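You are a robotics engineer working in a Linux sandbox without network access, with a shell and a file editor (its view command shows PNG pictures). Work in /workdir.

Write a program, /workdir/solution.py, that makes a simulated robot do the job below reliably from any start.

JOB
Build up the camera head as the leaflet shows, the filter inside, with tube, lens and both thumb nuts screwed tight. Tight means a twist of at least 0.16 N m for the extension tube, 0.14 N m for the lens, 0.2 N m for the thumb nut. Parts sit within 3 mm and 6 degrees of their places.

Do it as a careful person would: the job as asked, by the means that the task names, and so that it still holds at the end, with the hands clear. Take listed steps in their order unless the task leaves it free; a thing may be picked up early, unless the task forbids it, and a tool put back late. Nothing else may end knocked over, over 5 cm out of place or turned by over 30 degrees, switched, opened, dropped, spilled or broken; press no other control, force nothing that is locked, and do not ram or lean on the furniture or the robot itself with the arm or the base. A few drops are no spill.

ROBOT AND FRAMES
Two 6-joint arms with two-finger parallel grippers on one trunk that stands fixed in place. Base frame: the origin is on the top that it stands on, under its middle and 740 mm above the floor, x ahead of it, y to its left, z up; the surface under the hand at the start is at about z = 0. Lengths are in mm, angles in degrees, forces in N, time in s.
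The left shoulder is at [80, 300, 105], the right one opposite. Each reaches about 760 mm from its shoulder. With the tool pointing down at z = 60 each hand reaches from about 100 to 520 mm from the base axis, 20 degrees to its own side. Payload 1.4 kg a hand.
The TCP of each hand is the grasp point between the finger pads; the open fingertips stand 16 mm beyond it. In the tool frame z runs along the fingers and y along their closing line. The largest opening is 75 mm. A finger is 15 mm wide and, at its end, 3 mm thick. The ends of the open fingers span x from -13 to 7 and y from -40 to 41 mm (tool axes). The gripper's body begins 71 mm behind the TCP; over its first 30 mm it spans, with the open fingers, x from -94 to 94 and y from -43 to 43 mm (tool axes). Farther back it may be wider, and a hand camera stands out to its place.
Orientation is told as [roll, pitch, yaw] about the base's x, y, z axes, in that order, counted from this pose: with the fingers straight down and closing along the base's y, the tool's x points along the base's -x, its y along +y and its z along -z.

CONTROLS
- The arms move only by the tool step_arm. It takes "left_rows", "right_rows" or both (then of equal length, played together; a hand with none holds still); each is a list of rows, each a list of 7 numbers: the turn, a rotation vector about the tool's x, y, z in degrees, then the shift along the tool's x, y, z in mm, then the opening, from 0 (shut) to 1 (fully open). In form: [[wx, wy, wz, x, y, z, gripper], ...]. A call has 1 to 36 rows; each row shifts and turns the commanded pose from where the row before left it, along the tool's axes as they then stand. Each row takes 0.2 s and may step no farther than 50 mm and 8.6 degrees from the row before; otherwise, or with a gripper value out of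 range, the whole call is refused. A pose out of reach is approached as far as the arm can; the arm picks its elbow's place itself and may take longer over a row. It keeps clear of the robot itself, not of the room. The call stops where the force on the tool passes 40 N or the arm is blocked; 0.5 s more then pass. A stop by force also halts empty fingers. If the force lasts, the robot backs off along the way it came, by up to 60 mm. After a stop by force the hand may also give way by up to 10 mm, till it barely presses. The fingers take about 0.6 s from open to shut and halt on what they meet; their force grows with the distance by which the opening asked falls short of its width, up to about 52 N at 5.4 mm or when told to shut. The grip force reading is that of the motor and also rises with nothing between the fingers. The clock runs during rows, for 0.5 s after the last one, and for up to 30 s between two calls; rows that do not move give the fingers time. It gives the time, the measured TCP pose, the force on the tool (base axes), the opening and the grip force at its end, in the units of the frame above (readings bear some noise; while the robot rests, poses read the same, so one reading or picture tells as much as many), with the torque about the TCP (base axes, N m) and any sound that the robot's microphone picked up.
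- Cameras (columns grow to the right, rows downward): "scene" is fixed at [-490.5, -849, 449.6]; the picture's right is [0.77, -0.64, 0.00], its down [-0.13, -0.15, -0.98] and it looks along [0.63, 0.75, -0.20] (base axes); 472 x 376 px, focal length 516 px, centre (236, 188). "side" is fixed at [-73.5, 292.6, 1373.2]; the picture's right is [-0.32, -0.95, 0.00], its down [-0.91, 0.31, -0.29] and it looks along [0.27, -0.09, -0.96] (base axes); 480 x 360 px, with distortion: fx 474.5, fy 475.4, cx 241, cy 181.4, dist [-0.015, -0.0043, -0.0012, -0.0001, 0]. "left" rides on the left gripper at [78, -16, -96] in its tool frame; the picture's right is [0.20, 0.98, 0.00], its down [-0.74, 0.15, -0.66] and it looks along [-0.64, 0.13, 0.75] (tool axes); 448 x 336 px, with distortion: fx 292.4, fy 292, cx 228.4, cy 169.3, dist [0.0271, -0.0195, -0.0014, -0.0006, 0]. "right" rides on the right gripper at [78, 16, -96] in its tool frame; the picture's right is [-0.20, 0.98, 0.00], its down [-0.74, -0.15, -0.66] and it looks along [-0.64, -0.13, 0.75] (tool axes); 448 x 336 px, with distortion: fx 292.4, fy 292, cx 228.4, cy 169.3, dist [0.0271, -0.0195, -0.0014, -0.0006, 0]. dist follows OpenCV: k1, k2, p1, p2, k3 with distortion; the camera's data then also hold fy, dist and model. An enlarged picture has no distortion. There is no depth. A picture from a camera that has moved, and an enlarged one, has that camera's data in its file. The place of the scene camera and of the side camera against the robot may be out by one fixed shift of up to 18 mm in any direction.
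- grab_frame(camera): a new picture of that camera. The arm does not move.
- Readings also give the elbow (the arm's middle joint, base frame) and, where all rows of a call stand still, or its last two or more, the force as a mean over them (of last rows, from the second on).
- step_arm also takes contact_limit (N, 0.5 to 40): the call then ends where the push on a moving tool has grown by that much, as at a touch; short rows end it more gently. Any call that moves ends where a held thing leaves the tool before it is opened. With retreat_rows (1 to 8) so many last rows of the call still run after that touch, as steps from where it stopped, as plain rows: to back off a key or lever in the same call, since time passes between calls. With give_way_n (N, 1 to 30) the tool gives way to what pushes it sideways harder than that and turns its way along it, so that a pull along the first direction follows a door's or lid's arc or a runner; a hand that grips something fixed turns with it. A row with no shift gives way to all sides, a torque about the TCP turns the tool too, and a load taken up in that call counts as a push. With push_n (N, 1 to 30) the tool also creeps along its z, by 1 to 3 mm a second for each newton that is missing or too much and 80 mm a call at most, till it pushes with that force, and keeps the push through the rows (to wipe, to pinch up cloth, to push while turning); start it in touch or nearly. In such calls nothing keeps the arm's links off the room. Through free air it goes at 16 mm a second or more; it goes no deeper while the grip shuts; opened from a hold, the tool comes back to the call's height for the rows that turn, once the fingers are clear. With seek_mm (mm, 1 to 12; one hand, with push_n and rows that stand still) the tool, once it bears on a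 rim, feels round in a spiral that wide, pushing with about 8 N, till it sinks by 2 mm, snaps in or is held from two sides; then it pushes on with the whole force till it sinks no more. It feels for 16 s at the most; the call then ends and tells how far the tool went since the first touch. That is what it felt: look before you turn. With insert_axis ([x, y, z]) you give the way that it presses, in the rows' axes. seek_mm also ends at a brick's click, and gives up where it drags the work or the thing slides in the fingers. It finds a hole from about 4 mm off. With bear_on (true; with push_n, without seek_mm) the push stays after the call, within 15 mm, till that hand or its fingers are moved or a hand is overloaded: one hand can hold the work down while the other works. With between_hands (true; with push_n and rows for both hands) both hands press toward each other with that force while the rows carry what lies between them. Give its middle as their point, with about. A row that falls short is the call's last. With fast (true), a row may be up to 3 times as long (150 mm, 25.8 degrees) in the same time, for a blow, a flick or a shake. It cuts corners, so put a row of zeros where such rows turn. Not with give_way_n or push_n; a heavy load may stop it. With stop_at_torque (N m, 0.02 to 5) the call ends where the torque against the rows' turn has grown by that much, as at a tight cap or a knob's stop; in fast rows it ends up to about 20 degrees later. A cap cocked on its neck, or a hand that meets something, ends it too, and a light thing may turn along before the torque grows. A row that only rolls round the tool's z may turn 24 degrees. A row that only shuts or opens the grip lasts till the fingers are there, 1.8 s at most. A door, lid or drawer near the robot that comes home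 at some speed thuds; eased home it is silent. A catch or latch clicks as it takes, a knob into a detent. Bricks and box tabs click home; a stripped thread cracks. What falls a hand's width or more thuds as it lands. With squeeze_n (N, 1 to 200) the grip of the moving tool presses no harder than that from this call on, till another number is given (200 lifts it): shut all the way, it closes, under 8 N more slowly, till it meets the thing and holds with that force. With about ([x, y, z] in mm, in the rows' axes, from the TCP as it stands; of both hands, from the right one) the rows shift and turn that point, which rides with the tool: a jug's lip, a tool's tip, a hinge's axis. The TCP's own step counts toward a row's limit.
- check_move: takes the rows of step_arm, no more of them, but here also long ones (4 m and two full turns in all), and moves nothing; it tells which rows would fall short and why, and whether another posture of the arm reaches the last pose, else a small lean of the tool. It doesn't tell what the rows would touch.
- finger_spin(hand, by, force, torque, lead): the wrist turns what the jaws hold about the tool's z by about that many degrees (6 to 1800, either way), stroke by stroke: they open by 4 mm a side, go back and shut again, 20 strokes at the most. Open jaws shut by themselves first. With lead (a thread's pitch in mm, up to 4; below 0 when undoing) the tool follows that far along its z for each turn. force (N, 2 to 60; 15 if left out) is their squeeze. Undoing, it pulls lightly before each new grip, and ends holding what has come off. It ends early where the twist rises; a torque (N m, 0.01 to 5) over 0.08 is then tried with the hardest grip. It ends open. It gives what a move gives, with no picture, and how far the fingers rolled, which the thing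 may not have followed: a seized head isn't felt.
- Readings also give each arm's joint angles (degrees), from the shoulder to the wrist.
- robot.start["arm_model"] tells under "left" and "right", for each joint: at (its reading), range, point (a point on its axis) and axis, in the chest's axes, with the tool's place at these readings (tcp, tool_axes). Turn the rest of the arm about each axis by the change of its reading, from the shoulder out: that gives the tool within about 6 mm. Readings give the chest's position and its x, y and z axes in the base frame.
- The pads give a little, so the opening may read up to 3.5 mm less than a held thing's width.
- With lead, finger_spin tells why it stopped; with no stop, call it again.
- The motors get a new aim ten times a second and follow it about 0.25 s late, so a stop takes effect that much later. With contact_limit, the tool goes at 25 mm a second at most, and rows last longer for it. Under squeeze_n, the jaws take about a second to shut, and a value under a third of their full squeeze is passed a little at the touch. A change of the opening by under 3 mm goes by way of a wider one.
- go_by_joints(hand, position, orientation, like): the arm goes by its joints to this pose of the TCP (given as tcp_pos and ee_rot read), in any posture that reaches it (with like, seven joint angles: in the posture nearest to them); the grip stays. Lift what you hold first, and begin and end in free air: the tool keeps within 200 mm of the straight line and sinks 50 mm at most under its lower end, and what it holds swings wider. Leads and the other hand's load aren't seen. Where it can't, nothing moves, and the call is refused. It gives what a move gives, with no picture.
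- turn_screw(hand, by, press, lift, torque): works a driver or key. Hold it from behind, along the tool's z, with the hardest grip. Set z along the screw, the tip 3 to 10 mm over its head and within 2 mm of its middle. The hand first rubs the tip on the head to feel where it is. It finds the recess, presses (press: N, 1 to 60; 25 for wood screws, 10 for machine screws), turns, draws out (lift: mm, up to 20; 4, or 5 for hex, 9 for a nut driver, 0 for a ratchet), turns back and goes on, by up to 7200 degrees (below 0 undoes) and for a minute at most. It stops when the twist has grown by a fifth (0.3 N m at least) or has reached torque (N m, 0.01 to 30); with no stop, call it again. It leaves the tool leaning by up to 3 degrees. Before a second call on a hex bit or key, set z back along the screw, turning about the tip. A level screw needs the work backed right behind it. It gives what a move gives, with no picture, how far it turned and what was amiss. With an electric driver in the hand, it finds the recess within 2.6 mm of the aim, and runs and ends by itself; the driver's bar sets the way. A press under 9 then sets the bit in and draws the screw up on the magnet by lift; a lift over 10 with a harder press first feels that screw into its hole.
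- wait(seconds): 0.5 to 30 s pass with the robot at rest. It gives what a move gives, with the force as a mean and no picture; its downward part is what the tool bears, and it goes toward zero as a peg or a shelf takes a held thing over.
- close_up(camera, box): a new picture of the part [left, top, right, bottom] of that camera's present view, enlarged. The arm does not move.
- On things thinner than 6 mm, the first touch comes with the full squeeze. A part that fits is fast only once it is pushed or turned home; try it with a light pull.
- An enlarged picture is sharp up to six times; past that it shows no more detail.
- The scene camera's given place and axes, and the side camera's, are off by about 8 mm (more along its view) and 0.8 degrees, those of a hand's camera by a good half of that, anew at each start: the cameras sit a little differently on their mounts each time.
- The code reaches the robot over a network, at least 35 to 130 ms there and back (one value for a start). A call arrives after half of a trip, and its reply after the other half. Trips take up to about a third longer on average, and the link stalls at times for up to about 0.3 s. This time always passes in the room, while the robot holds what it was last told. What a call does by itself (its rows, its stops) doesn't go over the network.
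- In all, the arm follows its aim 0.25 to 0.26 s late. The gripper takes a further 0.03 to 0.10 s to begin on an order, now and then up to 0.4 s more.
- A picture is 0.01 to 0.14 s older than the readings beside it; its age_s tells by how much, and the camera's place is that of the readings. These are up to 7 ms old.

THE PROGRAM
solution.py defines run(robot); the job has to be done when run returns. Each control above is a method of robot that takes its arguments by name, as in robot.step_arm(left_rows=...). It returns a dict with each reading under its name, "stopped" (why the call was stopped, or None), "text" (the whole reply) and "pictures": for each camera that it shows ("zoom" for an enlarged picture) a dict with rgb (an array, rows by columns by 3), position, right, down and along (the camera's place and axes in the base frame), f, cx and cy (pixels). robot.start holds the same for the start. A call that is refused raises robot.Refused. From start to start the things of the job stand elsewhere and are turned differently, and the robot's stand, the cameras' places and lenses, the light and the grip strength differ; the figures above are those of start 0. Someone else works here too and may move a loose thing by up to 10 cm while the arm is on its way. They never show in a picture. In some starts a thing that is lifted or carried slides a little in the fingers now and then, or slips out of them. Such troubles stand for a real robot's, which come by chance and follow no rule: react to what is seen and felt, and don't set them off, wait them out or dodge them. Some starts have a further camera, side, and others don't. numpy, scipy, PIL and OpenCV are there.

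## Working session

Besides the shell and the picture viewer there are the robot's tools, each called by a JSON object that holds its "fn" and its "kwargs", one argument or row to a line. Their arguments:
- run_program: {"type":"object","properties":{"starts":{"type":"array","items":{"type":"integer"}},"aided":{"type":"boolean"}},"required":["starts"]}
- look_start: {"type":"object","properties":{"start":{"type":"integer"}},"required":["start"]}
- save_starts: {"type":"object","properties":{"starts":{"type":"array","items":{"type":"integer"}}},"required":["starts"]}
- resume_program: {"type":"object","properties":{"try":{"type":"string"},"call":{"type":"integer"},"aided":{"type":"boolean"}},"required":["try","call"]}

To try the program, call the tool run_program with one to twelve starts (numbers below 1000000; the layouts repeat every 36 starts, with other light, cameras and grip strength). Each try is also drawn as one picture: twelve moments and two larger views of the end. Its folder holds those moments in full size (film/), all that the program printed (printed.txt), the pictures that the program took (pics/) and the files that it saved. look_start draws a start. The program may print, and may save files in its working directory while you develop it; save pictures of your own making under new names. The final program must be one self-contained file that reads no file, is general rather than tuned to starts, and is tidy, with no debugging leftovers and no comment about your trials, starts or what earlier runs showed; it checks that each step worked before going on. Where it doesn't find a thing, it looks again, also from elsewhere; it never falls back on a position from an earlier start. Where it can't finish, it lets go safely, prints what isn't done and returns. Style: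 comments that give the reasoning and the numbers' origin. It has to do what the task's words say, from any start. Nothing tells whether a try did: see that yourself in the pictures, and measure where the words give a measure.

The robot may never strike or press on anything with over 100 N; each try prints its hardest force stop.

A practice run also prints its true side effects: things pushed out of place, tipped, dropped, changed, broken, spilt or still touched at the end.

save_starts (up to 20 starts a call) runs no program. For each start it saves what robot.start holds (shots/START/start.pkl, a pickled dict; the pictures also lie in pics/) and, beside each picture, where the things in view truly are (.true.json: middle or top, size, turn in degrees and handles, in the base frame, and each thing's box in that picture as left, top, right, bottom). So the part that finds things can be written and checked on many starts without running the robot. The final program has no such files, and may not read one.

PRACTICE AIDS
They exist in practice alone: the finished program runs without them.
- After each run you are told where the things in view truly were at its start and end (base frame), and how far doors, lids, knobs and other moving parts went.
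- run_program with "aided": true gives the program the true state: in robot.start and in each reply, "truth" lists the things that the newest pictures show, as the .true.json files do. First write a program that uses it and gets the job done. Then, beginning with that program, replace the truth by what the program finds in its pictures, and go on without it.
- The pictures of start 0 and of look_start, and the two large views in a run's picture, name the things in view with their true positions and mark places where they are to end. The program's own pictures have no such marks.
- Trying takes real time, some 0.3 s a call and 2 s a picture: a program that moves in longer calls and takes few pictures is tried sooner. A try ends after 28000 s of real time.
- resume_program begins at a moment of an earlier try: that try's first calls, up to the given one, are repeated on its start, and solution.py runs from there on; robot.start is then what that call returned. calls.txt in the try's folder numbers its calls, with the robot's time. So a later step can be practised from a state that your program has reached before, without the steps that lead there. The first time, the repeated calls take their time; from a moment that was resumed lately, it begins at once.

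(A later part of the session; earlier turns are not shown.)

```bash
cd /workdir; cat src/f_see.py
```

```text
from e_hand import *  #DEV
from dataclasses import dataclass


# ----------------------------------------------------------------------------
# Looking with the hand cameras.
# ----------------------------------------------------------------------------
@dataclass(frozen=True, eq=False)
class Kind:
    name: str
    shape: Shape
    hues: tuple          # range of its colour's hue in degrees; None for black
    width: float         # between the jaws
    grip_height: float   # of the pads on it


RED_FILTER = Kind("filter", FILTER, (-30, 9), 24.5, 8.7)
EXTENSION_TUBE = Kind("extension tube", TUBE, (30, 66), 44, 12)
CAMERA_LENS = Kind("lens", LENS, None, 32.5, 24)
ORANGE_SPACER = Kind("spacer", SPACER, (7, 30), 15, 42)
RING_LIGHT = Kind("ring light", LIGHT, None, 57.5, 9)
THUMB_NUT = Kind("thumb nut", NUT, None, 25, 11)

FULL_SIZE, FULL_FOCAL, FULL_CENTRE = np.array([448, 336]), 292.0, np.array([228.0, 169.0])
MAP_STEP = 4.0
MAP = np.stack(np.meshgrid(np.arange(-160, 840, MAP_STEP), np.arange(-760, 780, MAP_STEP)), axis=-1)
IN_REACH = (np.min([np.linalg.norm(MAP - foot[:2], axis=-1) for foot in FOOT.values()], axis=0) < 660) & (MAP[..., 0] > -80)
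# Changes to the perch, for looking at the bench from elsewhere.
OTHER_PERCHES = np.array([(0, 0, 0, 0, 0, 0), (12, 22, -18, 2, 0, -40), (-12, 8, -12, -8, 0, -150)])


def room_on_map(things, height):
    """How far each point of the map is from these things, at that height."""
    return np.min([thing.distance(np.insert(MAP, 2, height, axis=-1)) for thing in things], axis=0)


class View(Picture):
    """A picture of a hand's camera, enlarged to some points with a border (mm) round them."""

    def __init__(self, hand, points=None, border=0.0):
        self.hand, self.q, self.belief = hand, hand.q, hand.belief
        self.gripper, self.arms = gripper_shape(hand.gap), hand.bodies()[:2] + hand.other.bodies()
        middle = half = FULL_SIZE / 2
        if points is not None:
            seen = apply(inv(self.camera), points)
            pixels = np.clip(seen[:, :2] / np.maximum(seen[:, 2:], 20) * FULL_FOCAL + FULL_CENTRE, 0, FULL_SIZE)
            extent = np.ptp(pixels, axis=0) + 2 * border * FULL_FOCAL / max(seen[:, 2].mean(), 20)
            half = half * np.clip((extent / FULL_SIZE).max(), 1 / 6, 1)
            middle = np.clip((pixels.min(0) + pixels.max(0)) / 2, half, FULL_SIZE - half)
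        box = np.r_[middle - half, middle + half].round().astype(int).tolist()
        super().__init__(hand.cell.call("close_up", camera=hand.name, box=box)["pictures"]["zoom"])

    @property
    def camera(self):
        return self.belief.camera(self.hand.name, self.q)

    def screens(self, ignore):
        """All that can stand in the way of a view, but for the things to ignore."""
        own = Thing(self.gripper, self.belief.tool(self.hand.name, self.q))
        return [own] + self.arms + [thing for thing in self.hand.cell.things if thing not in ignore]

    def hider(self, thing):
        camera = self.camera
        screens = [(other.shape, inv(other.pose) @ camera) for other in self.screens([thing])]
        return lambda points: np.any([shape.hides(apply(T, points), T[:3, 3], 0.6) for shape, T in screens], axis=0)

    def silhouette(self, things, grow=0):
        mask, to_camera = np.zeros(self.rgb.shape[:2], np.uint8), inv(self.camera)
        for thing in things:
            for piece in thing.shape.pieces:
                points = apply(to_camera @ thing.pose, piece)
                if points[:, 2].min() < 20:   # partly behind the camera: keep what is in front
                    points = np.linspace(points[:, None], points, 12).reshape(-1, 3)
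                    points = points[points[:, 2] > 20]
                if len(points):
                    cv2.fillConvexPoly(mask, cv2.convexHull(self.project(points).round().astype(np.int32)), 1)
        return cv2.dilate(mask, np.ones((2 * grow + 1,) * 2, np.uint8)) > 0

    def blind(self, ignore=()):
        """Where the known things, but for those to ignore, cover the picture."""
        return self.silhouette(self.screens(ignore), 3)

    def measure(self, thing, doubt, poses=None, tries=3, level=False, slide=0):
        """Fits a thing that lies within doubt (mm) of its pose, or of one of those given.

        With level, it keeps its height and tilt. Across the view it may be farther off by slide (mm).
        """
        to_camera, guesses, prior = inv(self.camera), [], None
        for pose in to_camera @ np.array([thing.pose] if poses is None else poses):
            middle = apply(pose, thing.shape.middle)
            distance = np.linalg.norm(middle)
            step = 5 * distance / (thing.shape.reach * self.f)   # share of the distance that makes 5 pixels of size
            n = 0 if level else min(int(doubt / distance / step + 0.5), 3)
            guesses += [shifted(pose, middle * step * k) for k in range(-n, n + 1)]
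        if level:
            axes = np.kron(np.eye(2), to_camera[:3, :3])
            prior = to_camera @ thing.pose, axes @ np.diag(np.array([0.1, 0.1, 100, 100, 100, 0.5]) ** -2) @ axes.T
        reach = min((doubt + slide) * self.f / distance, 170)
        return search(thing.shape, self, guesses, reach, self.hider(thing), prior, tries)

    @cached_property
    def blueness(self):
        return (self.smooth[..., 2] - self.smooth[..., 0]) / (self.smooth.sum(axis=2) + 30)

    @cached_property
    def bench(self):
        """Where the blue bench top shows."""
        blue = self.blueness > max(0.5 * np.percentile(self.blueness, 90), 0.05)
        return cv2.morphologyEx(blue.astype(np.uint8), cv2.MORPH_OPEN, np.ones((7, 7), np.uint8)) > 0   # not blue print

    def coloured(self, kind):
        """Where the picture has the colour of that kind of part."""
        hue, saturation, value = np.moveaxis(cv2.cvtColor(self.smooth / 255, cv2.COLOR_RGB2HSV), -1, 0)
        if kind.hues is None:
            return value < 0.55 * np.percentile(value[self.bench] if self.bench.any() else value, 70)
        return (wrap(hue) > kind.hues[0]) & (wrap(hue) < kind.hues[1]) & (saturation > 0.36) & (value > 0.08)

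    def on_map(self, mask, height, blind):
        """A mask laid on the level plane at that height: 1 in it, -1 outside, 0 where blind or out of view."""
        points = apply(inv(self.camera), np.insert(MAP, 2, height, axis=-1).reshape(-1, 3))
        pixels = self.project(points).clip(-99, 999).reshape(MAP.shape).astype(np.float32)
        return cv2.remap(np.where(blind, 0, 2 * mask - 1).astype(np.float32), pixels, None, cv2.INTER_LINEAR)


def peaks(score, count, apart):
    """The highest places of a map, at least apart (mm) from each other, as (score, row, column)."""
    score, found = score.astype(np.float32), []
    for _ in range(count):
        _, best, _, at = cv2.minMaxLoc(score)
        found.append((best, *at[::-1]))
        cv2.circle(score, at, int(apart / MAP_STEP), -9, -1)
    return found


def likely_poses(covered, shape, height, yaws, count, area=IN_REACH):
    """Level poses at which the shape's cut at that height covers the bench and leaves it bare all round."""
    n = int((shape.reach + 14) / MAP_STEP)
    grid = np.insert(np.stack(np.meshgrid(*[np.arange(-n, n + 1) * MAP_STEP] * 2), axis=-1), 2, height, axis=-1)
    scores = []
    for yaw in yaws:
        distance = shape.distance(grid @ about(2, yaw))
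        inside, border = distance < 0, (distance > 2) & (distance < 14)
        scores.append(cv2.filter2D(covered, -1, inside / inside.sum() - border / border.sum(), borderType=cv2.BORDER_CONSTANT))
    scores = np.array(scores)
    return [(score, frame(about(2, yaws[scores[:, row, column].argmax()]), (*MAP[row, column], 0)))
            for score, row, column in peaks(np.where(area, scores.max(axis=0), -9), count, 30)]


def hidden_share(things, points, eyes):
    """For one eye or each of many, the share of the points that lie behind any of the things."""
    pairs = np.array(np.broadcast_arrays(points, eyes[..., None, :]))
    hidden = [thing.shape.hides(*apply(inv(thing.pose), pairs.reshape(2, -1, 3))) for thing in things]
    return np.any(hidden, axis=0).reshape(pairs.shape[1:-1]).mean(axis=-1)


def find_view(hand, points, cost, distances, ignore=(), room=25):
    """The posture of least cost from which the hand's camera sees the points, or None.

    cost(q, way) is given the postures and the directions from the points to the camera.
    """
    mount, target = hand.belief.pose((hand.name, "mount")), np.mean(points, axis=0)
    sight = mount[:3, :3] @ unit([0, -0.25, 1])   # above the fingers in the picture
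    pitch, nod, roll, distance = np.array(list(product(range(-10, 111, 12), range(-45, 46, 15), range(-105, 106, 15), distances))).T
    R = about(2, heading(target - FOOT[hand.name])) @ about(1, -pitch) @ about(0, nod) @ about(2, roll) @ TOOL_DOWN
    q = hand.postures(frame(R, target - R @ mount[:3, 3] - distance[:, None] * (R @ sight)))
    usable = (hand.margin(q) > 6) & (q[:, 1] > -50) & (q[:, 2] > 35) & (q[:, 2] < 150)
    if not usable.any():
        return None
    q, way, distance = q[usable], -(R @ sight)[usable], distance[usable]
    screens = [thing for thing in hand.cell.things + hand.other.bodies() if thing not in ignore]
    hidden = hidden_share(screens, points, target + distance[:, None] * way)
    order = np.argsort(cost(q, way) + 8 * hidden + 0.002 * distance + 0.003 * abs(q - hand.q).sum(axis=1))
    q = q[order[hidden[order] < 0.7]]
    for first in range(0, len(q), 30):
        free = hand.clearance(q[first:first + 30], WIDEST) > room
        if free.any():
            return q[first + free.argmax()]
    return None


def elevation(way):
    return np.degrees(np.arcsin(way[..., 2]))


def sight_fingers(hand):
    """Learns how the camera sits on the hand from the open fingers."""
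    def predict():
        return inv(hand.belief.pose((hand.name, "mount")))

    view = View(hand)
    expected, slopes = hand.belief.slopes(predict)
    prior = expected, inv(4 * slopes @ hand.belief.covariance @ slopes.T)
    fit = search(view.gripper, view, [shifted(expected, z * UP) for z in range(-12, 13, 4)], 45, prior=prior)
    return fit.score > 0.55 and hand.belief.learn(predict, fit)


def learn_base(view, fit):
    return fit.score > 0.66 and fit.count > 60 and view.belief.learn(lambda: inv(view.camera) @ view.belief.pose("base"), fit)


def sight_base(hand, doubt=4.0):
    """Learns where the hand is from the camera base, as far as it is in view."""
    base = hand.cell.base
    view = View(hand, apply(base.pose, BASE.corners), doubt + 2)
    poses = [base.pose @ frame(about(2, 3 * k)) for k in range(-int(doubt / 15), int(doubt / 15) + 1)]
    if not learn_base(view, view.measure(base, doubt, poses)):
        return False
    hand.cell.refresh()
    return True


class Survey:
    """Finds the things on the bench."""

    def __init__(self, cell):
        self.cell, self.views = cell, []
        self.close_looks = []   # the places that were looked at closely, each with the way to the camera

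    def sweep(self, offset):
        """New pictures of the whole bench, from a posture near the perch. Shut fingers hide least."""
        self.views = []
        self.cell.park()
        for hand in self.cell.hands:
            hand.opening = 2
            for swing in (-35, 0, 35, 70):
                hand.travel(np.r_[swing, PERCH[1:]] + offset)
                self.views.append(View(hand))
            hand.opening = WIDEST
            hand.park()

    def things_of(self, *shapes):
        return [thing for thing in self.cell.things if thing.shape in shapes]

    def find_base(self):
        cell, guesses = self.cell, []
        for view in self.views:
            covered = view.on_map(~view.bench, PLATE_TOP, view.blind())
            guesses += [(*guess, view) for guess in likely_poses(covered, BASE, PLATE_TOP - 1, range(0, 180, 10), 3)]
        for _, pose, view in sorted(guesses, key=lambda guess: -guess[0]):
            poses = [pose @ frame(about(2, yaw)) for yaw in range(-12, 13, 4)]
            fit = view.measure(Thing(BASE, pose), 40, poses, tries=5)
            if fit.score > 0.66 and fit.count > 60:
                seen = view.camera @ fit.pose
                upright = frame(about(2, heading(seen[:3, 0])), apply(seen, BASE.middle) * (1, 1, 0))
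                cell.belief.restart("base", upright, [0.01, 0.01, 10, 40, 40, 0.01])
                cell.base = Thing(BASE, cell.belief.pose("base"))
                cell.things.append(cell.base)
                return True
        return False

    def calibrate(self, hand, count=7):
        """Looks at the base with the wrist in postures that differ as much as they can."""
        done, points = [hand.q], apply(self.cell.base.pose, [(x, 0, 70) for x in (-60, -30, 0, 30, 60)])

        def cost(q, way):
            unlike = np.linalg.norm((q[:, None] - done) * (1.2, 1.5, 1.2, 1, 1, 0.4), axis=-1).min(axis=1)
            return -0.03 * unlike + 0.05 * np.maximum(40 - elevation(way), 0)

        good = 0
        while good < count and len(done) <= 2 * count:
            q = find_view(hand, points, cost, (220, 300, 400, 500), [self.cell.base], room=30)
            if q is None:
                break
            hand.travel(q)
            done.append(q)
            good += sight_base(hand, 45 / (1 + good))
        hand.park()
        return good >= count

    def find_outlined(self, shape, height, yaws, kind=None, area=IN_REACH):
        """Finds a large thing by the patch of bench that it covers, and checks it by its edges."""
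        known = self.things_of(BOARD, REST) if kind else []
        maps = np.array([view.on_map(~view.bench, height, view.silhouette(view.screens(known), 2)) for view in self.views])
        covered = maps.sum(axis=0) / (abs(maps).sum(axis=0) + 0.3)
        best, best_merit = None, 4
        for _, pose in likely_poses(covered, shape, height, yaws, 4, area):
            thing, fits = Thing(shape, pose, kind), []
            counts = [len(outline(shape, inv(v.camera) @ pose, v, v.hider(thing))[0]) for v in self.views]
            for view in [self.views[i] for i in np.argsort(counts)[::-1][:3] if counts[i] > 20]:
                fits.append(view.measure(thing, 14, level=kind is None, slide=height))
                if fits[-1].score > 0.6 and fits[-1] is max(fits, key=lambda fit: fit.merit):
                    thing.pose = view.camera @ fits[-1].pose
            merit = sum(fit.merit - 0.05 * fit.count for fit in fits)
            if merit > best_merit:
                best, best_merit = thing, merit
        return best

    def map_bench(self):
        """Finds what else stands on the bench. The tall leaflet, which faces the robot from behind the base, matters most."""
        by_the_base = np.linalg.norm(MAP - self.cell.base.middle[:2], axis=-1) < 380
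        for number, offset in enumerate(OTHER_PERCHES):
            if number:
                self.sweep(offset)
            leaflet = self.find_outlined(LEAFLET, 4, range(-160, -20, 3), area=by_the_base)
            if leaflet:
                self.cell.things.append(leaflet)
                break
        for shape in (BOARD, REST):
            thing = self.find_outlined(shape, 5, range(0, 180, 5))
            if thing:
                self.cell.things.append(thing)
        self.cell.unmapped.clear()

    def likely_places(self, kind):
        """Where the pictures show a patch like that kind of part: on the bench, then on the base's plate."""
        if kind is RING_LIGHT:
            rough = self.find_outlined(LIGHT, 9, range(0, 180, 5), RING_LIGHT)
            return [np.r_[rough.middle[:2], LIGHT.middle[2]]] if rough else []
        bare = np.array([view.on_map(view.bench, 0, False) for view in self.views]).max(axis=0) > 0.5
        bench = cv2.morphologyEx(bare.astype(np.uint8), cv2.MORPH_CLOSE, np.ones((61, 61), np.uint8)) * IN_REACH
        plate = (room_on_map([self.cell.base], PLATE_TOP - 2) < 0) & (room_on_map([self.cell.base], PLATE_TOP + 9) > 7)
        size, places = max(kind.width / 3, 6) / MAP_STEP, []
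        for area, floor, under, count in ((bench, 0, BOARD, 4), (plate, PLATE_TOP, BASE, 1)):
            height, ignore = floor + kind.shape.middle[2], self.things_of(under)
            maps = np.array([view.on_map(view.coloured(kind), height, view.blind(ignore)) for view in self.views])
            share = maps.clip(0, 1).sum(axis=0) / (abs(maps).sum(axis=0) + 0.5)
            score = area * (cv2.GaussianBlur(share, (0, 0), size) - 1.3 * cv2.GaussianBlur(share, (0, 0), 10))
            places += [np.r_[MAP[row, column], height] for value, row, column in peaks(score, count, 32) if value > 0.05]
        return places

    def hidden_places(self):
        """Patches of bench that would hold a small part and that no picture shows, those near the base first."""
        maps = [view.on_map(view.bench, 8, view.blind(self.things_of(BOARD, REST))) for view in self.views]
        hidden = (abs(np.array(maps)).max(axis=0) < 0.5) & (room_on_map(self.cell.things, 20) > 12) & IN_REACH
        share = cv2.GaussianBlur(hidden.astype(np.float32), (0, 0), 8 / MAP_STEP)
        score = np.where(share > 0.4, share - np.linalg.norm(MAP - self.cell.base.middle[:2], axis=-1) / 300, -9)
        return [np.r_[MAP[row, column], 8] for value, row, column in peaks(score, 6, 70) if value > -9]

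    def approach(self, place, part=None):
        """Brings a hand's camera to where it sees a place closely, from another side than before, and gives that hand."""
        def cost(_, way):
            before = sum(way @ other > 0.85 for seen, other in self.close_looks if np.linalg.norm(seen - place) < 30)
            return abs(elevation(way) - 52) / 15 + before

        points = place + np.array(list(product((-12, 12), (-12, 12), (-3, 8))))
        for hand in sorted(self.cell.hands, key=lambda hand: np.linalg.norm(place - FOOT[hand.name])):
            hand.other.park()
            q = find_view(hand, points, cost, (220, 280, 350), [part, *self.things_of(BOARD, REST)])
            if q is not None:
                hand.opening = WIDEST
                hand.travel(q)
                if self.cell.base.distance(place) < 40:   # here a part's place against the base counts most
                    sight_base(hand)
                self.close_looks.append((place, unit(hand.belief.camera(hand.name, q)[:3, 3] - place)))
                return hand
        return None

    def look_about(self):
        """Takes ever more pictures, and yields whenever there are new ones; with the number of the sweep."""
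        for number, offset in enumerate(OTHER_PERCHES):
            if number or not self.views:
                self.sweep(offset)
            yield number
            for place in self.hidden_places():
                hand = self.approach(place)
                note('BEHIND', place, hand and hand.name)  #DEV
                if hand:
                    self.views.append(View(hand))
                    yield number

    def find(self, kind):
        """One more loose part of that kind. Each place that the pictures suggest is looked at closely, once a sweep."""
        checked = [[] for _ in OTHER_PERCHES]
        for number in self.look_about():
            for place in self.likely_places(kind):
                if all(np.linalg.norm(place - other) > 20 for other in checked[number]):
                    checked[number].append(place)
                    hand = self.approach(place)
                    note('CHECK', kind.name, place, hand and hand.name)  #DEV
                    part = hand and recognise(hand, kind, place)
                    if part:
                        self.cell.things.append(part)
                        return part
        return None

    def confirm(self, part):
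        """Whether a part is still about where it was last seen."""
        hand = self.approach(part.middle, part)
        return hand is not None and sight_part(hand, part, 12)


def resting(kind, R, place, floor=0.0):
    """The pose of a part that is turned by R, has its middle over a place and touches that floor."""
    return frame(R, np.r_[(place - R @ kind.shape.middle)[:2], floor - (kind.shape.corners @ R[2]).min()])


def resting_poses(kind, place):
    """The ways a part can lie at a place, in groups: upright, leaning, upside down, on its side."""
    if kind is RING_LIGHT:
        groups = [[about(2, a) @ about(1, tilt) for a in range(0, 180, 5) for tilt in tilts] for tilts in ([0], [-10, 10], [180])]
    else:
        groups = [[about(2, a) @ about(0, tilt) for a in range(0, 360, step)]
                  for tilt, step in ((0, 360), (16, 45), (180, 360), (90, 12))]
    return [[resting(kind, R, place, place[2] - kind.shape.middle[2] + 2) for R in group] for group in groups]


def convincing(view, kind, fit):
    """Whether a fit has that kind's edges and colour."""
    thing = Thing(kind.shape, view.camera @ fit.pose, kind)
    patch = view.silhouette([thing]) & ~view.silhouette(view.screens(view.hand.cell.things))
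    colour = ~view.bench if kind is RING_LIGHT else view.coloured(kind)
    return fit.score > 0.5 and fit.count > 30 and patch.any() and colour[patch].mean() > 0.35


def recognise(hand, kind, place, spread=30):
    """The part of that kind that the hand's camera shows near a place, however it lies."""
    cell, view = hand.cell, View(hand, [place], spread + kind.shape.reach)

    def best_of(kind):
        found = [(0, None)]
        for poses in resting_poses(kind, place):
            fit = view.measure(Thing(kind.shape, frame(p=place)), 3, poses, slide=spread + 15)
            thing = Thing(kind.shape, view.camera @ fit.pose, kind)
            corners = apply(thing.pose, kind.shape.corners)
            under = [other.shape.corners[:, 2].max() for other in cell.things
                     if other.shape in (BASE, BOARD, REST, LIGHT) and other.distance(corners).min() < 6]
            borne = -9 < corners[:, 2].min() < max(under, default=0) + 8
            taken = any(other.kind and other.distance(thing.middle) < 3 for other in cell.things)
            if borne and not taken and fit.score > 0.6 and convincing(view, kind, fit):
                # The fit that explains most edges wins; upside down, being rare, has to win clearly.
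                found.append((fit.merit * (0.7 if thing.pose[2, 2] < -0.7 else 1), thing))
        return max(found, key=lambda item: item[0])

    merit, thing = best_of(kind)
    # The lens's glass is as large and nearly as dark as a nut, so the two have to compete.
    if merit < 10 or kind is THUMB_NUT and best_of(CAMERA_LENS)[0] > merit or not sight_part(hand, thing, 6):
        return None
    # A spacer's ends are alike. The one that points up, or else to the arm, is the easier to have on top.
    if kind is ORANGE_SPACER and thing.pose[:3, 2] @ (2 * UP + unit(FOOT[hand.name] - thing.middle)) < 0:
        thing.pose = thing.pose @ turned_about(frame(), about(0, 180), kind.shape.middle)
    return thing


def sight_part(hand, thing, doubt):
    """Measures a loose part anew; False if it is not within doubt (mm) of where it was."""
    view = View(hand, apply(thing.pose, thing.shape.corners), doubt + 2)
    fit = view.measure(thing, doubt)
    if not convincing(view, thing.kind, fit):
        return False
    thing.pose = view.camera @ fit.pose
    return True
```

```bash
cd /workdir; cat src/g_plan.py src/i_job.py
```

```text
from f_see import *  #DEV


# ----------------------------------------------------------------------------
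# Choosing grips. A part is taken across its diameter. The tool may lean about
# the closing line, as the wrist can't hold it upright when it is high or far out.
# With a lean of 50 degrees or more, a part that lies can be set down standing.
# ----------------------------------------------------------------------------
PAD = np.array([0.5, 0.0, 12.0])   # middle of the pads just behind the fingertips, in the tool's frame
SPINS = np.arange(0, 360, 10)
LEANS = np.arange(-40, 46, 5)
HOVER = 45.0
LOOSE = 7.0   # by so much the jaws open to let go


@dataclass(eq=False)
class Seat:
    """Where a part goes. Heights are counted from there."""
    kind: Kind
    pose: np.ndarray     # in the camera base's frame
    entry: float = 0.0   # here the part first meets its rim or stud
    inside: float = 9.0  # below this it has surely gone in
    rest: float = 0.0    # this far it can be lowered in the fingers
    twist: float = 0.0   # N m that make it tight, if it is screwed


@dataclass
class Plan:
    hand: Hand
    seat: Seat
    grip: np.ndarray   # the tool in the part's frame
    opening: float
    hover: float       # from this height the hand comes down, and so far it lifts
    aside: np.ndarray  # the shift that frees the part for lifting
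    end: np.ndarray    # the tool's pose with the part seated
    worth: float


class HemmedIn(Trouble):
    """No hand has the room or the reach that a step needs."""


def grip(height, spin, lean):
    """The tool's pose in a part's frame, with the pads on its axis at that height.

    A leaning fingertip's corner reaches lower, so it is set higher by as much.
    """
    R = about(2, spin) @ about(1, -np.asarray(lean)) @ TOOL_DOWN
    return frame(R, np.multiply.outer(height + 1.5 * np.sin(np.radians(2 * lean)), UP) - R @ PAD)


def upward(*lifts):
    return np.outer(lifts, UP)


def lowest(part):
    return apply(part.pose, part.shape.corners)[:, 2].min()


def way_aside(cell, part):
    """The least shift after which a part on the bench can rise past the base's plate and what is built on it."""
    overhead = [thing for thing in cell.things if thing is cell.base or thing.on_base is not None]
    swept = apply(part.pose, part.shape.skin) + upward(*range(14, 130, 4))[:, None]
    for length in range(0, 61, 6) if lowest(part) < PLATE_TOP / 2 else ():
        shifts = length * about(2, range(0, 360, 30 if length else 360))[:, :, 0]
        room = [min(thing.distance(swept + shift).min() for thing in overhead) for shift in shifts]
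        if max(room) > 8:
            return shifts[np.argmax(room)]
    return np.zeros(3)


def ease(hand, tools, shifts, gap, part):
    """How well the hand can stand round a part, at these shifts from each tool pose; below 0 if it can't.

    Clearance counts up to 12 mm, distance from the joint stops up to 15 degrees.
    Where nothing else will do, the soft arm may just brush a thing.
    """
    flat = tools.reshape(-1, 4, 4)
    q = np.array([hand.postures(shifted(flat, shift)) for shift in shifts])
    margin = np.minimum(hand.margin(q), np.nan_to_num(q[..., 2]) - 22).min(axis=0)   # at 14 degrees the elbow is straight
    room, usable = np.full(len(flat), 12.0), margin > 2
    balls = gripper_balls(hand.name, round(gap))
    # Over the bench, the gripper needs more room the farther from its tips, for an error in its lean.
    heights = apply(flat, balls[:, :3])[..., 2] - balls[:, 3] - 0.04 * (FINGER_END - balls[:, 2])
    usable &= heights.min(axis=1) + shifts[:, 2].min() > 0.5
    for shifted_q in q:
        if usable.any():
            room[usable] = np.minimum(room[usable], hand.clearance(shifted_q[usable], gap, [part], bench=False))
            usable &= room > -1.5
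    worth = np.sqrt(room.clip(0, 12) / 12) + 0.2 * room.clip(None, 0) + 0.5 * np.sqrt(margin.clip(0, 15) / 15)
    for tool in hand.shunned:
        alike = np.einsum("nij,ij->n", flat[:, :3, :3], tool[:3, :3]) > 1 + 2 * np.cos(np.radians(25))
        worth -= 0.2 * (alike & (np.linalg.norm(flat[:, :3, 3] - tool[:3, 3], axis=1) < 30))
    return np.where(usable, worth, -9).reshape(tools.shape[:-2])


def plan_strokes(hand, part, seat):
    """The longest free stroke round a part on its thread: its worth, the lean, and the spins from start to end."""
    spins, kind, best = np.arange(0, 360, 4), part.kind, (0, None, None)
    tools = hand.cell.base.pose @ seat.pose @ grip(kind.grip_height, spins, LEANS[:, None])
    free = ease(hand, tools, upward(0, seat.rest + 1), kind.width + LOOSE, part) > 1.0
    way_in = ease(hand, tools, upward(15, 30, HOVER) + seat.rest * UP, kind.width + LOOSE, part) > 0.7
    for lean, row, entries in zip(LEANS, free, way_in):
        for first in np.nonzero(row & ~np.roll(row, 1))[0]:
            count = np.argmin(np.roll(row, -first)) - 1
            middle, span = spins[first] + 2 * count, min(4 * count, 160)
            worth = span * (1 - 0.012 * abs(lean)) * np.roll(entries, -first)[count // 2]
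            if worth > best[0]:
                best = worth, lean, middle + np.linspace(span / 2, -span / 2, 2 * int(span / 16) + 3)
    return best


def hidden_from(hand, tools, part, pose):
    """How much of a part at that pose the hand's camera can't see, for one pose of the tool or each of many."""
    near = [thing for thing in hand.cell.things if thing is not part and thing.distance(pose[:3, 3]) < 100]
    eyes = apply(tools, camera_mount(hand.name)[:3, 3])
    return hidden_share([hand.cell.base] + near, apply(pose, part.shape.corners[::3]) + 2 * UP, eyes)


def ease_at(hand, part, seat, ends):
    """How well the hand can lower a part to its seat, for each of the tool's poses there. Upright and in full view is best."""
    lifts = upward(*np.linspace(seat.rest + 3, seat.entry + 20, int(seat.entry / 25) + 2))
    lean = np.degrees(np.arccos(np.clip(-ends[..., 2, 2], -1, 1)))
    hidden = hidden_from(hand, ends, part, shifted(hand.cell.base.pose @ seat.pose, seat.entry * UP))
    worth = ease(hand, ends, lifts, part.kind.width + LOOSE, part) - 0.007 * lean - 0.5 * np.sqrt(hidden)
    # The filter has least play, and a flat view tells too little of its distance: a second grip is the lesser risk.
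    return worth - 0.8 * (part.kind is RED_FILTER and seat.entry > 0) * (lean > 23)


def plan_move(hand, part, seats):
    """For each seat, the best way for that hand to bring the part there."""
    kind = part.kind
    leans = LEANS if part.pose[2, 2] > 0.8 else np.arange(-180, 180, 5)
    height = kind.grip_height
    if part.pose[2, 2] < -0.8:   # pads that are less than 9 mm over the bench leave the tool little room to lean
        height = min(height, kind.shape.corners[:, 2].max() - 9)
    elif part.pose[2, 2] < 0.8:   # held far from its middle, a lying part would droop
        height = min(height, kind.shape.middle[2] + 2)
    grips = grip(height, SPINS, leans[:, None])
    aside = way_aside(hand.cell, part)
    # Where there's little room the jaws open less, or the hand also stays lower: opening, hover, and what that costs.
    ways = [(min(kind.width + 16, WIDEST), HOVER, 0), (kind.width + LOOSE, HOVER, 0.15), (kind.width + LOOSE, 22, 0.4)]
    taking = []
    for opening, hover, cost in ways:
        lifts = upward(*np.linspace(12, hover, int(hover / 25) + 2))
        shifts = np.unique(np.vstack([upward(0), lifts, lifts + aside]), axis=0)
        taking.append(ease(hand, part.pose @ grips, shifts, opening, part) - cost)
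    taking = np.array(taking) - 0.5 * hidden_from(hand, part.pose @ grips, part, part.pose)
    plans = []
    for seat in seats:
        ends = hand.cell.base.pose @ seat.pose @ grips
        worth = taking.max(axis=0)[:, :, None] + ease_at(hand, part, seat, ends)[:, None, :]
        if kind is RING_LIGHT:   # it fits two ways round only, and is held best square to its arms
            worth -= 9 * ((SPINS[:, None] - SPINS) % 180 != 0) + 9 * (abs(wrap(SPINS, 180)) > 45) + 0.004 * abs(wrap(SPINS, 180))
        lean, take, put = np.unravel_index(worth.argmax(), worth.shape)
        opening, hover, _ = ways[taking[:, lean, take].argmax()]
        plans.append(Plan(hand, seat, grips[lean, take], opening, hover, aside, ends[lean, put], worth.max()))
    return plans


def spare_places(cell, part, hands):
    """Places on the bench with room round them, and within easy reach of these hands."""
    others = [thing for thing in cell.things if thing is not part]
    room = np.minimum(room_on_map(others, 5), room_on_map(others, PLATE_TOP)) - part.shape.reach
    strain = sum(((np.linalg.norm(MAP - FOOT[hand.name][:2], axis=-1) - 350) / 130) ** 2 for hand in hands)
    in_front = (MAP[..., 0] > 130) & (abs(MAP[..., 1]) < 400)
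    score = np.where(in_front & (room > 20), np.minimum(room, 90) / 25 - strain, -9)
    return [np.r_[MAP[row, column], 0] for value, row, column in peaks(score, 3, 50) if value > -9]


def stop_at(cell, kind, place, yaw=0, tilt=0):
    """A seat on the bench."""
    return Seat(kind, inv(cell.base.pose) @ resting(kind, about(2, yaw) @ about(1, tilt), place))


def plan_next(cell, part, seat):
    """The next move toward the seat: right there if a hand can, else upright to a better place on the bench.

    A part that can't be stood up as it is gets laid on its side first, its top toward the robot;
    one that is upside down may be let go 10 degrees short of that, from where it settles on its rim.
    """
    def best(plans):
        return max(plans, key=lambda plan: plan.worth)

    plans = [plan_move(hand, part, [seat])[0] for hand in cell.hands]
    for tilt, hands in product((0, 90, 100), [cell.hands] + [[hand] for hand in cell.hands]):
        if best(plans).worth > (0 if tilt else 2.0 if len(hands) > 1 else 0.5):
            break
        yaws = (120, 180, 240) if tilt or part.kind is RING_LIGHT else (0,)
        stops = [stop_at(cell, part.kind, place, yaw, tilt) for place in spare_places(cell, part, hands) for yaw in yaws]
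        for stop, *firsts in zip(stops, *(plan_move(hand, part, stops) for hand in hands)):
            first, there = best(firsts), Thing(part.shape, cell.base.pose @ stop.pose, part.kind)
            if first.worth - 0.6 > max(best(plans).worth, 0):
                goals = [seat, stop_at(cell, part.kind, there.middle)] if tilt else [seat]
                second = best(plan for hand in cell.hands for plan in plan_move(hand, there, goals))
                first.worth = min(first.worth, second.worth) - 0.6   # a second grip has to be worth its risk
                plans.append(first)
    note('plans', [(p.hand.name, round(p.worth, 2)) for p in plans])  #DEV
    if best(plans).worth < 0:
        raise HemmedIn(f"no hand can move the {part.kind.name}")
    return best(plans)
from h_work import *  #DEV


# ----------------------------------------------------------------------------
# The job.
# ----------------------------------------------------------------------------
def seat_at(kind, x, entry, inside, rest, z, twist=0.0):
    return Seat(kind, frame(p=(x, 0, z)), entry - z, inside - z, rest - z, twist)


# The leaflet's steps in their order. The heights are those of a part's underside over the bench,
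# as Seat explains them; the twists are the ones that the job asks for.
STEPS = [seat_at(RED_FILTER, 0, MOUNT_TOP, 60.4, 58.3, 54.6),
         seat_at(EXTENSION_TUBE, 0, MOUNT_TOP, 59.8, 58.0, 56.3, 0.16),
         seat_at(CAMERA_LENS, 0, 73.3, 71.8, 70.8, 68.8, 0.14),
         *(seat_at(ORANGE_SPACER, x, STUD_TOP, 55.0, 51.5, 51.5) for x in (-STUD_X, STUD_X)),
         seat_at(RING_LIGHT, 0, STUD_TOP, 110.0, 107.6, 107.6),
         *(seat_at(THUMB_NUT, x, STUD_TOP, 126.5, 123.8, 117.6, 0.2) for x in (-STUD_X, STUD_X))]


class Missing(Trouble):
    """A thing was not found in a full search."""


class Job:
    def __init__(self, robot):
        self.cell = Cell(robot)
        self.survey = Survey(self.cell)

    def get_ready(self):
        cell, survey = self.cell, self.survey
        for hand in cell.hands:
            hand.glide([hand.q + (0, -3, -16, 6, 0, 0)], CARRYING)   # straight up: a stud may stand between the fingers
            hand.synchronise()
            hand.glide([np.r_[hand.q[0], -20, 80, 84, 90, 0], PERCH], BRISK)
            sight_fingers(hand)
        for perch in OTHER_PERCHES:
            survey.sweep(perch)
            if survey.find_base():
                break
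        else:
            raise Missing("the camera base is nowhere to be seen")
        for hand in cell.hands:
            survey.calibrate(hand)
        survey.map_bench()
        checkpoint('mapped')  #DEV
        # All parts are found first, so that the hands can keep clear of them. The large and gaudy go before the black.
        for kind in (RING_LIGHT, EXTENSION_TUBE, ORANGE_SPACER, ORANGE_SPACER, RED_FILTER, CAMERA_LENS, THUMB_NUT, THUMB_NUT):
            if not survey.find(kind):
                print(f"A {kind.name} is not to be seen yet; it will be looked for again in its turn.")
        cell.park()
        for t in cell.things[3:]: note('THING', _shape_name(t.shape), t.middle, heading(t.pose[:3, 0]), angle_between(t.pose[:3, 2], UP))  #DEV
        checkpoint('found')  #DEV

    def choose(self, seat):
        """The loose part that is nearest to a seat."""
        place = (self.cell.base.pose @ seat.pose)[:3, 3]
        loose = [thing for thing in self.cell.things if thing.kind is seat.kind and thing.on_base is None]
        part = min(loose, key=lambda thing: np.linalg.norm(thing.middle - place), default=None) or self.survey.find(seat.kind)
        if part is None:
            raise Missing(f"the {seat.kind.name} is nowhere to be seen")
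        return part

    def bring(self, part, seat):
        for _ in range(6):
            if is_seated(part, seat, self.cell):
                return
            self.cell.park()
            plan = plan_next(self.cell, part, seat)
            note('PLAN', seat.kind.name, plan.hand.name, plan.seat is seat, 'lean', 180 - angle_between(plan.grip[:3, 2], UP), plan.hand.postures(part.pose @ plan.grip).round(), plan.hand.postures(plan.end).round())  #DEV
            plan.hand.shunned += [part.pose @ plan.grip, plan.end]   # should this go wrong, the next try differs
            take(part, plan)
            put(part, plan)
            if not sight_part(plan.hand, part, 8):
                raise Lost(f"the {part.kind.name} did not stay where it was put")
            note('PUT', offset(part, plan.seat, self.cell), angle_between(part.pose[:3, 2], UP))  #DEV
            withdraw(plan.hand, max(HOVER, plan.seat.entry - 15))
            del plan.hand.shunned[-2:]
        raise Trouble(f"the {part.kind.name} does not get to its place")

    def make_room(self, part):
        """Takes the loose part that is nearest to this one away to a spare place."""
        cell = self.cell
        near = [thing for thing in cell.things if thing.kind and thing.on_base is None and 0 < thing.distance(part.middle) < 130]
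        for other in sorted(near, key=lambda thing: thing.distance(part.middle + 40 * UP))[:1]:
            for place in spare_places(cell, other, cell.hands)[:1]:
                self.bring(other, stop_at(cell, other.kind, place))

    def recover(self):
        """Puts back what is held and takes both hands away."""
        for hand in self.cell.hands:
            if hand.load and hand.gap > hand.load.kind.width / 3:
                put_back(hand)
            hand.load = None
            if abs(hand.q - PERCH).max() > 3:
                hand.set_jaws(hand.gap + LOOSE if hand.opening < hand.gap - 1 else hand.gap)
                withdraw(hand)
        self.cell.park()

    def look_again(self, part, seat):
        """Whether a part is where it was last seen or, if that was over its seat, has sunk there."""
        if self.survey.confirm(part):
            return True
        if np.hypot(*offset(part, seat, self.cell)[:2]) < 15:
            part.pose = shifted(self.cell.base.pose @ seat.pose, seat.rest * UP)
            return self.survey.confirm(part)
        return False

    def build_in(self, seat):
        part = last_trouble = None
        for tries_left in range(8, -1, -1):
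            try:
                if last_trouble:
                    self.recover()
                    if part and not self.look_again(part, seat):
                        self.cell.things.remove(part)
                        part, self.survey.views = None, []
                    elif isinstance(last_trouble, HemmedIn):
                        self.make_room(part)
                part = part or self.choose(seat)
                self.bring(part, seat)
                checkpoint(f'set {STEPS.index(seat)}')  #DEV
                for hand in self.cell.hands:
                    hand.shunned.clear()
                if seat.twist:
                    self.cell.park()
                    Screwing(self.cell, part, seat).run()
                part.on_base = seat.pose
                self.cell.refresh()
                checkpoint(f'done {STEPS.index(seat)}')  #DEV
                return
            except Trouble as trouble:
                note('TROUBLE', trouble)  #DEV
                if not tries_left or isinstance(trouble, Missing):
                    raise
                print(f"{trouble}; trying again")
                last_trouble = trouble

    def finish(self):
        """Lets go and takes the hands clear."""
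        for _ in range(3):
            try:
                return self.recover()
            except Trouble as trouble:
                print(f"The hands are not yet clear: {trouble}.")


def run(robot):
    job, left = Job(robot), list(STEPS)
    try:
        job.get_ready()
        while left:
            job.build_in(left[0])
            left.pop(0)
    except Trouble as trouble:
        print(f"Stopped: {trouble}. Not built in: {', '.join(seat.kind.name for seat in left)}.")
    job.finish()
```

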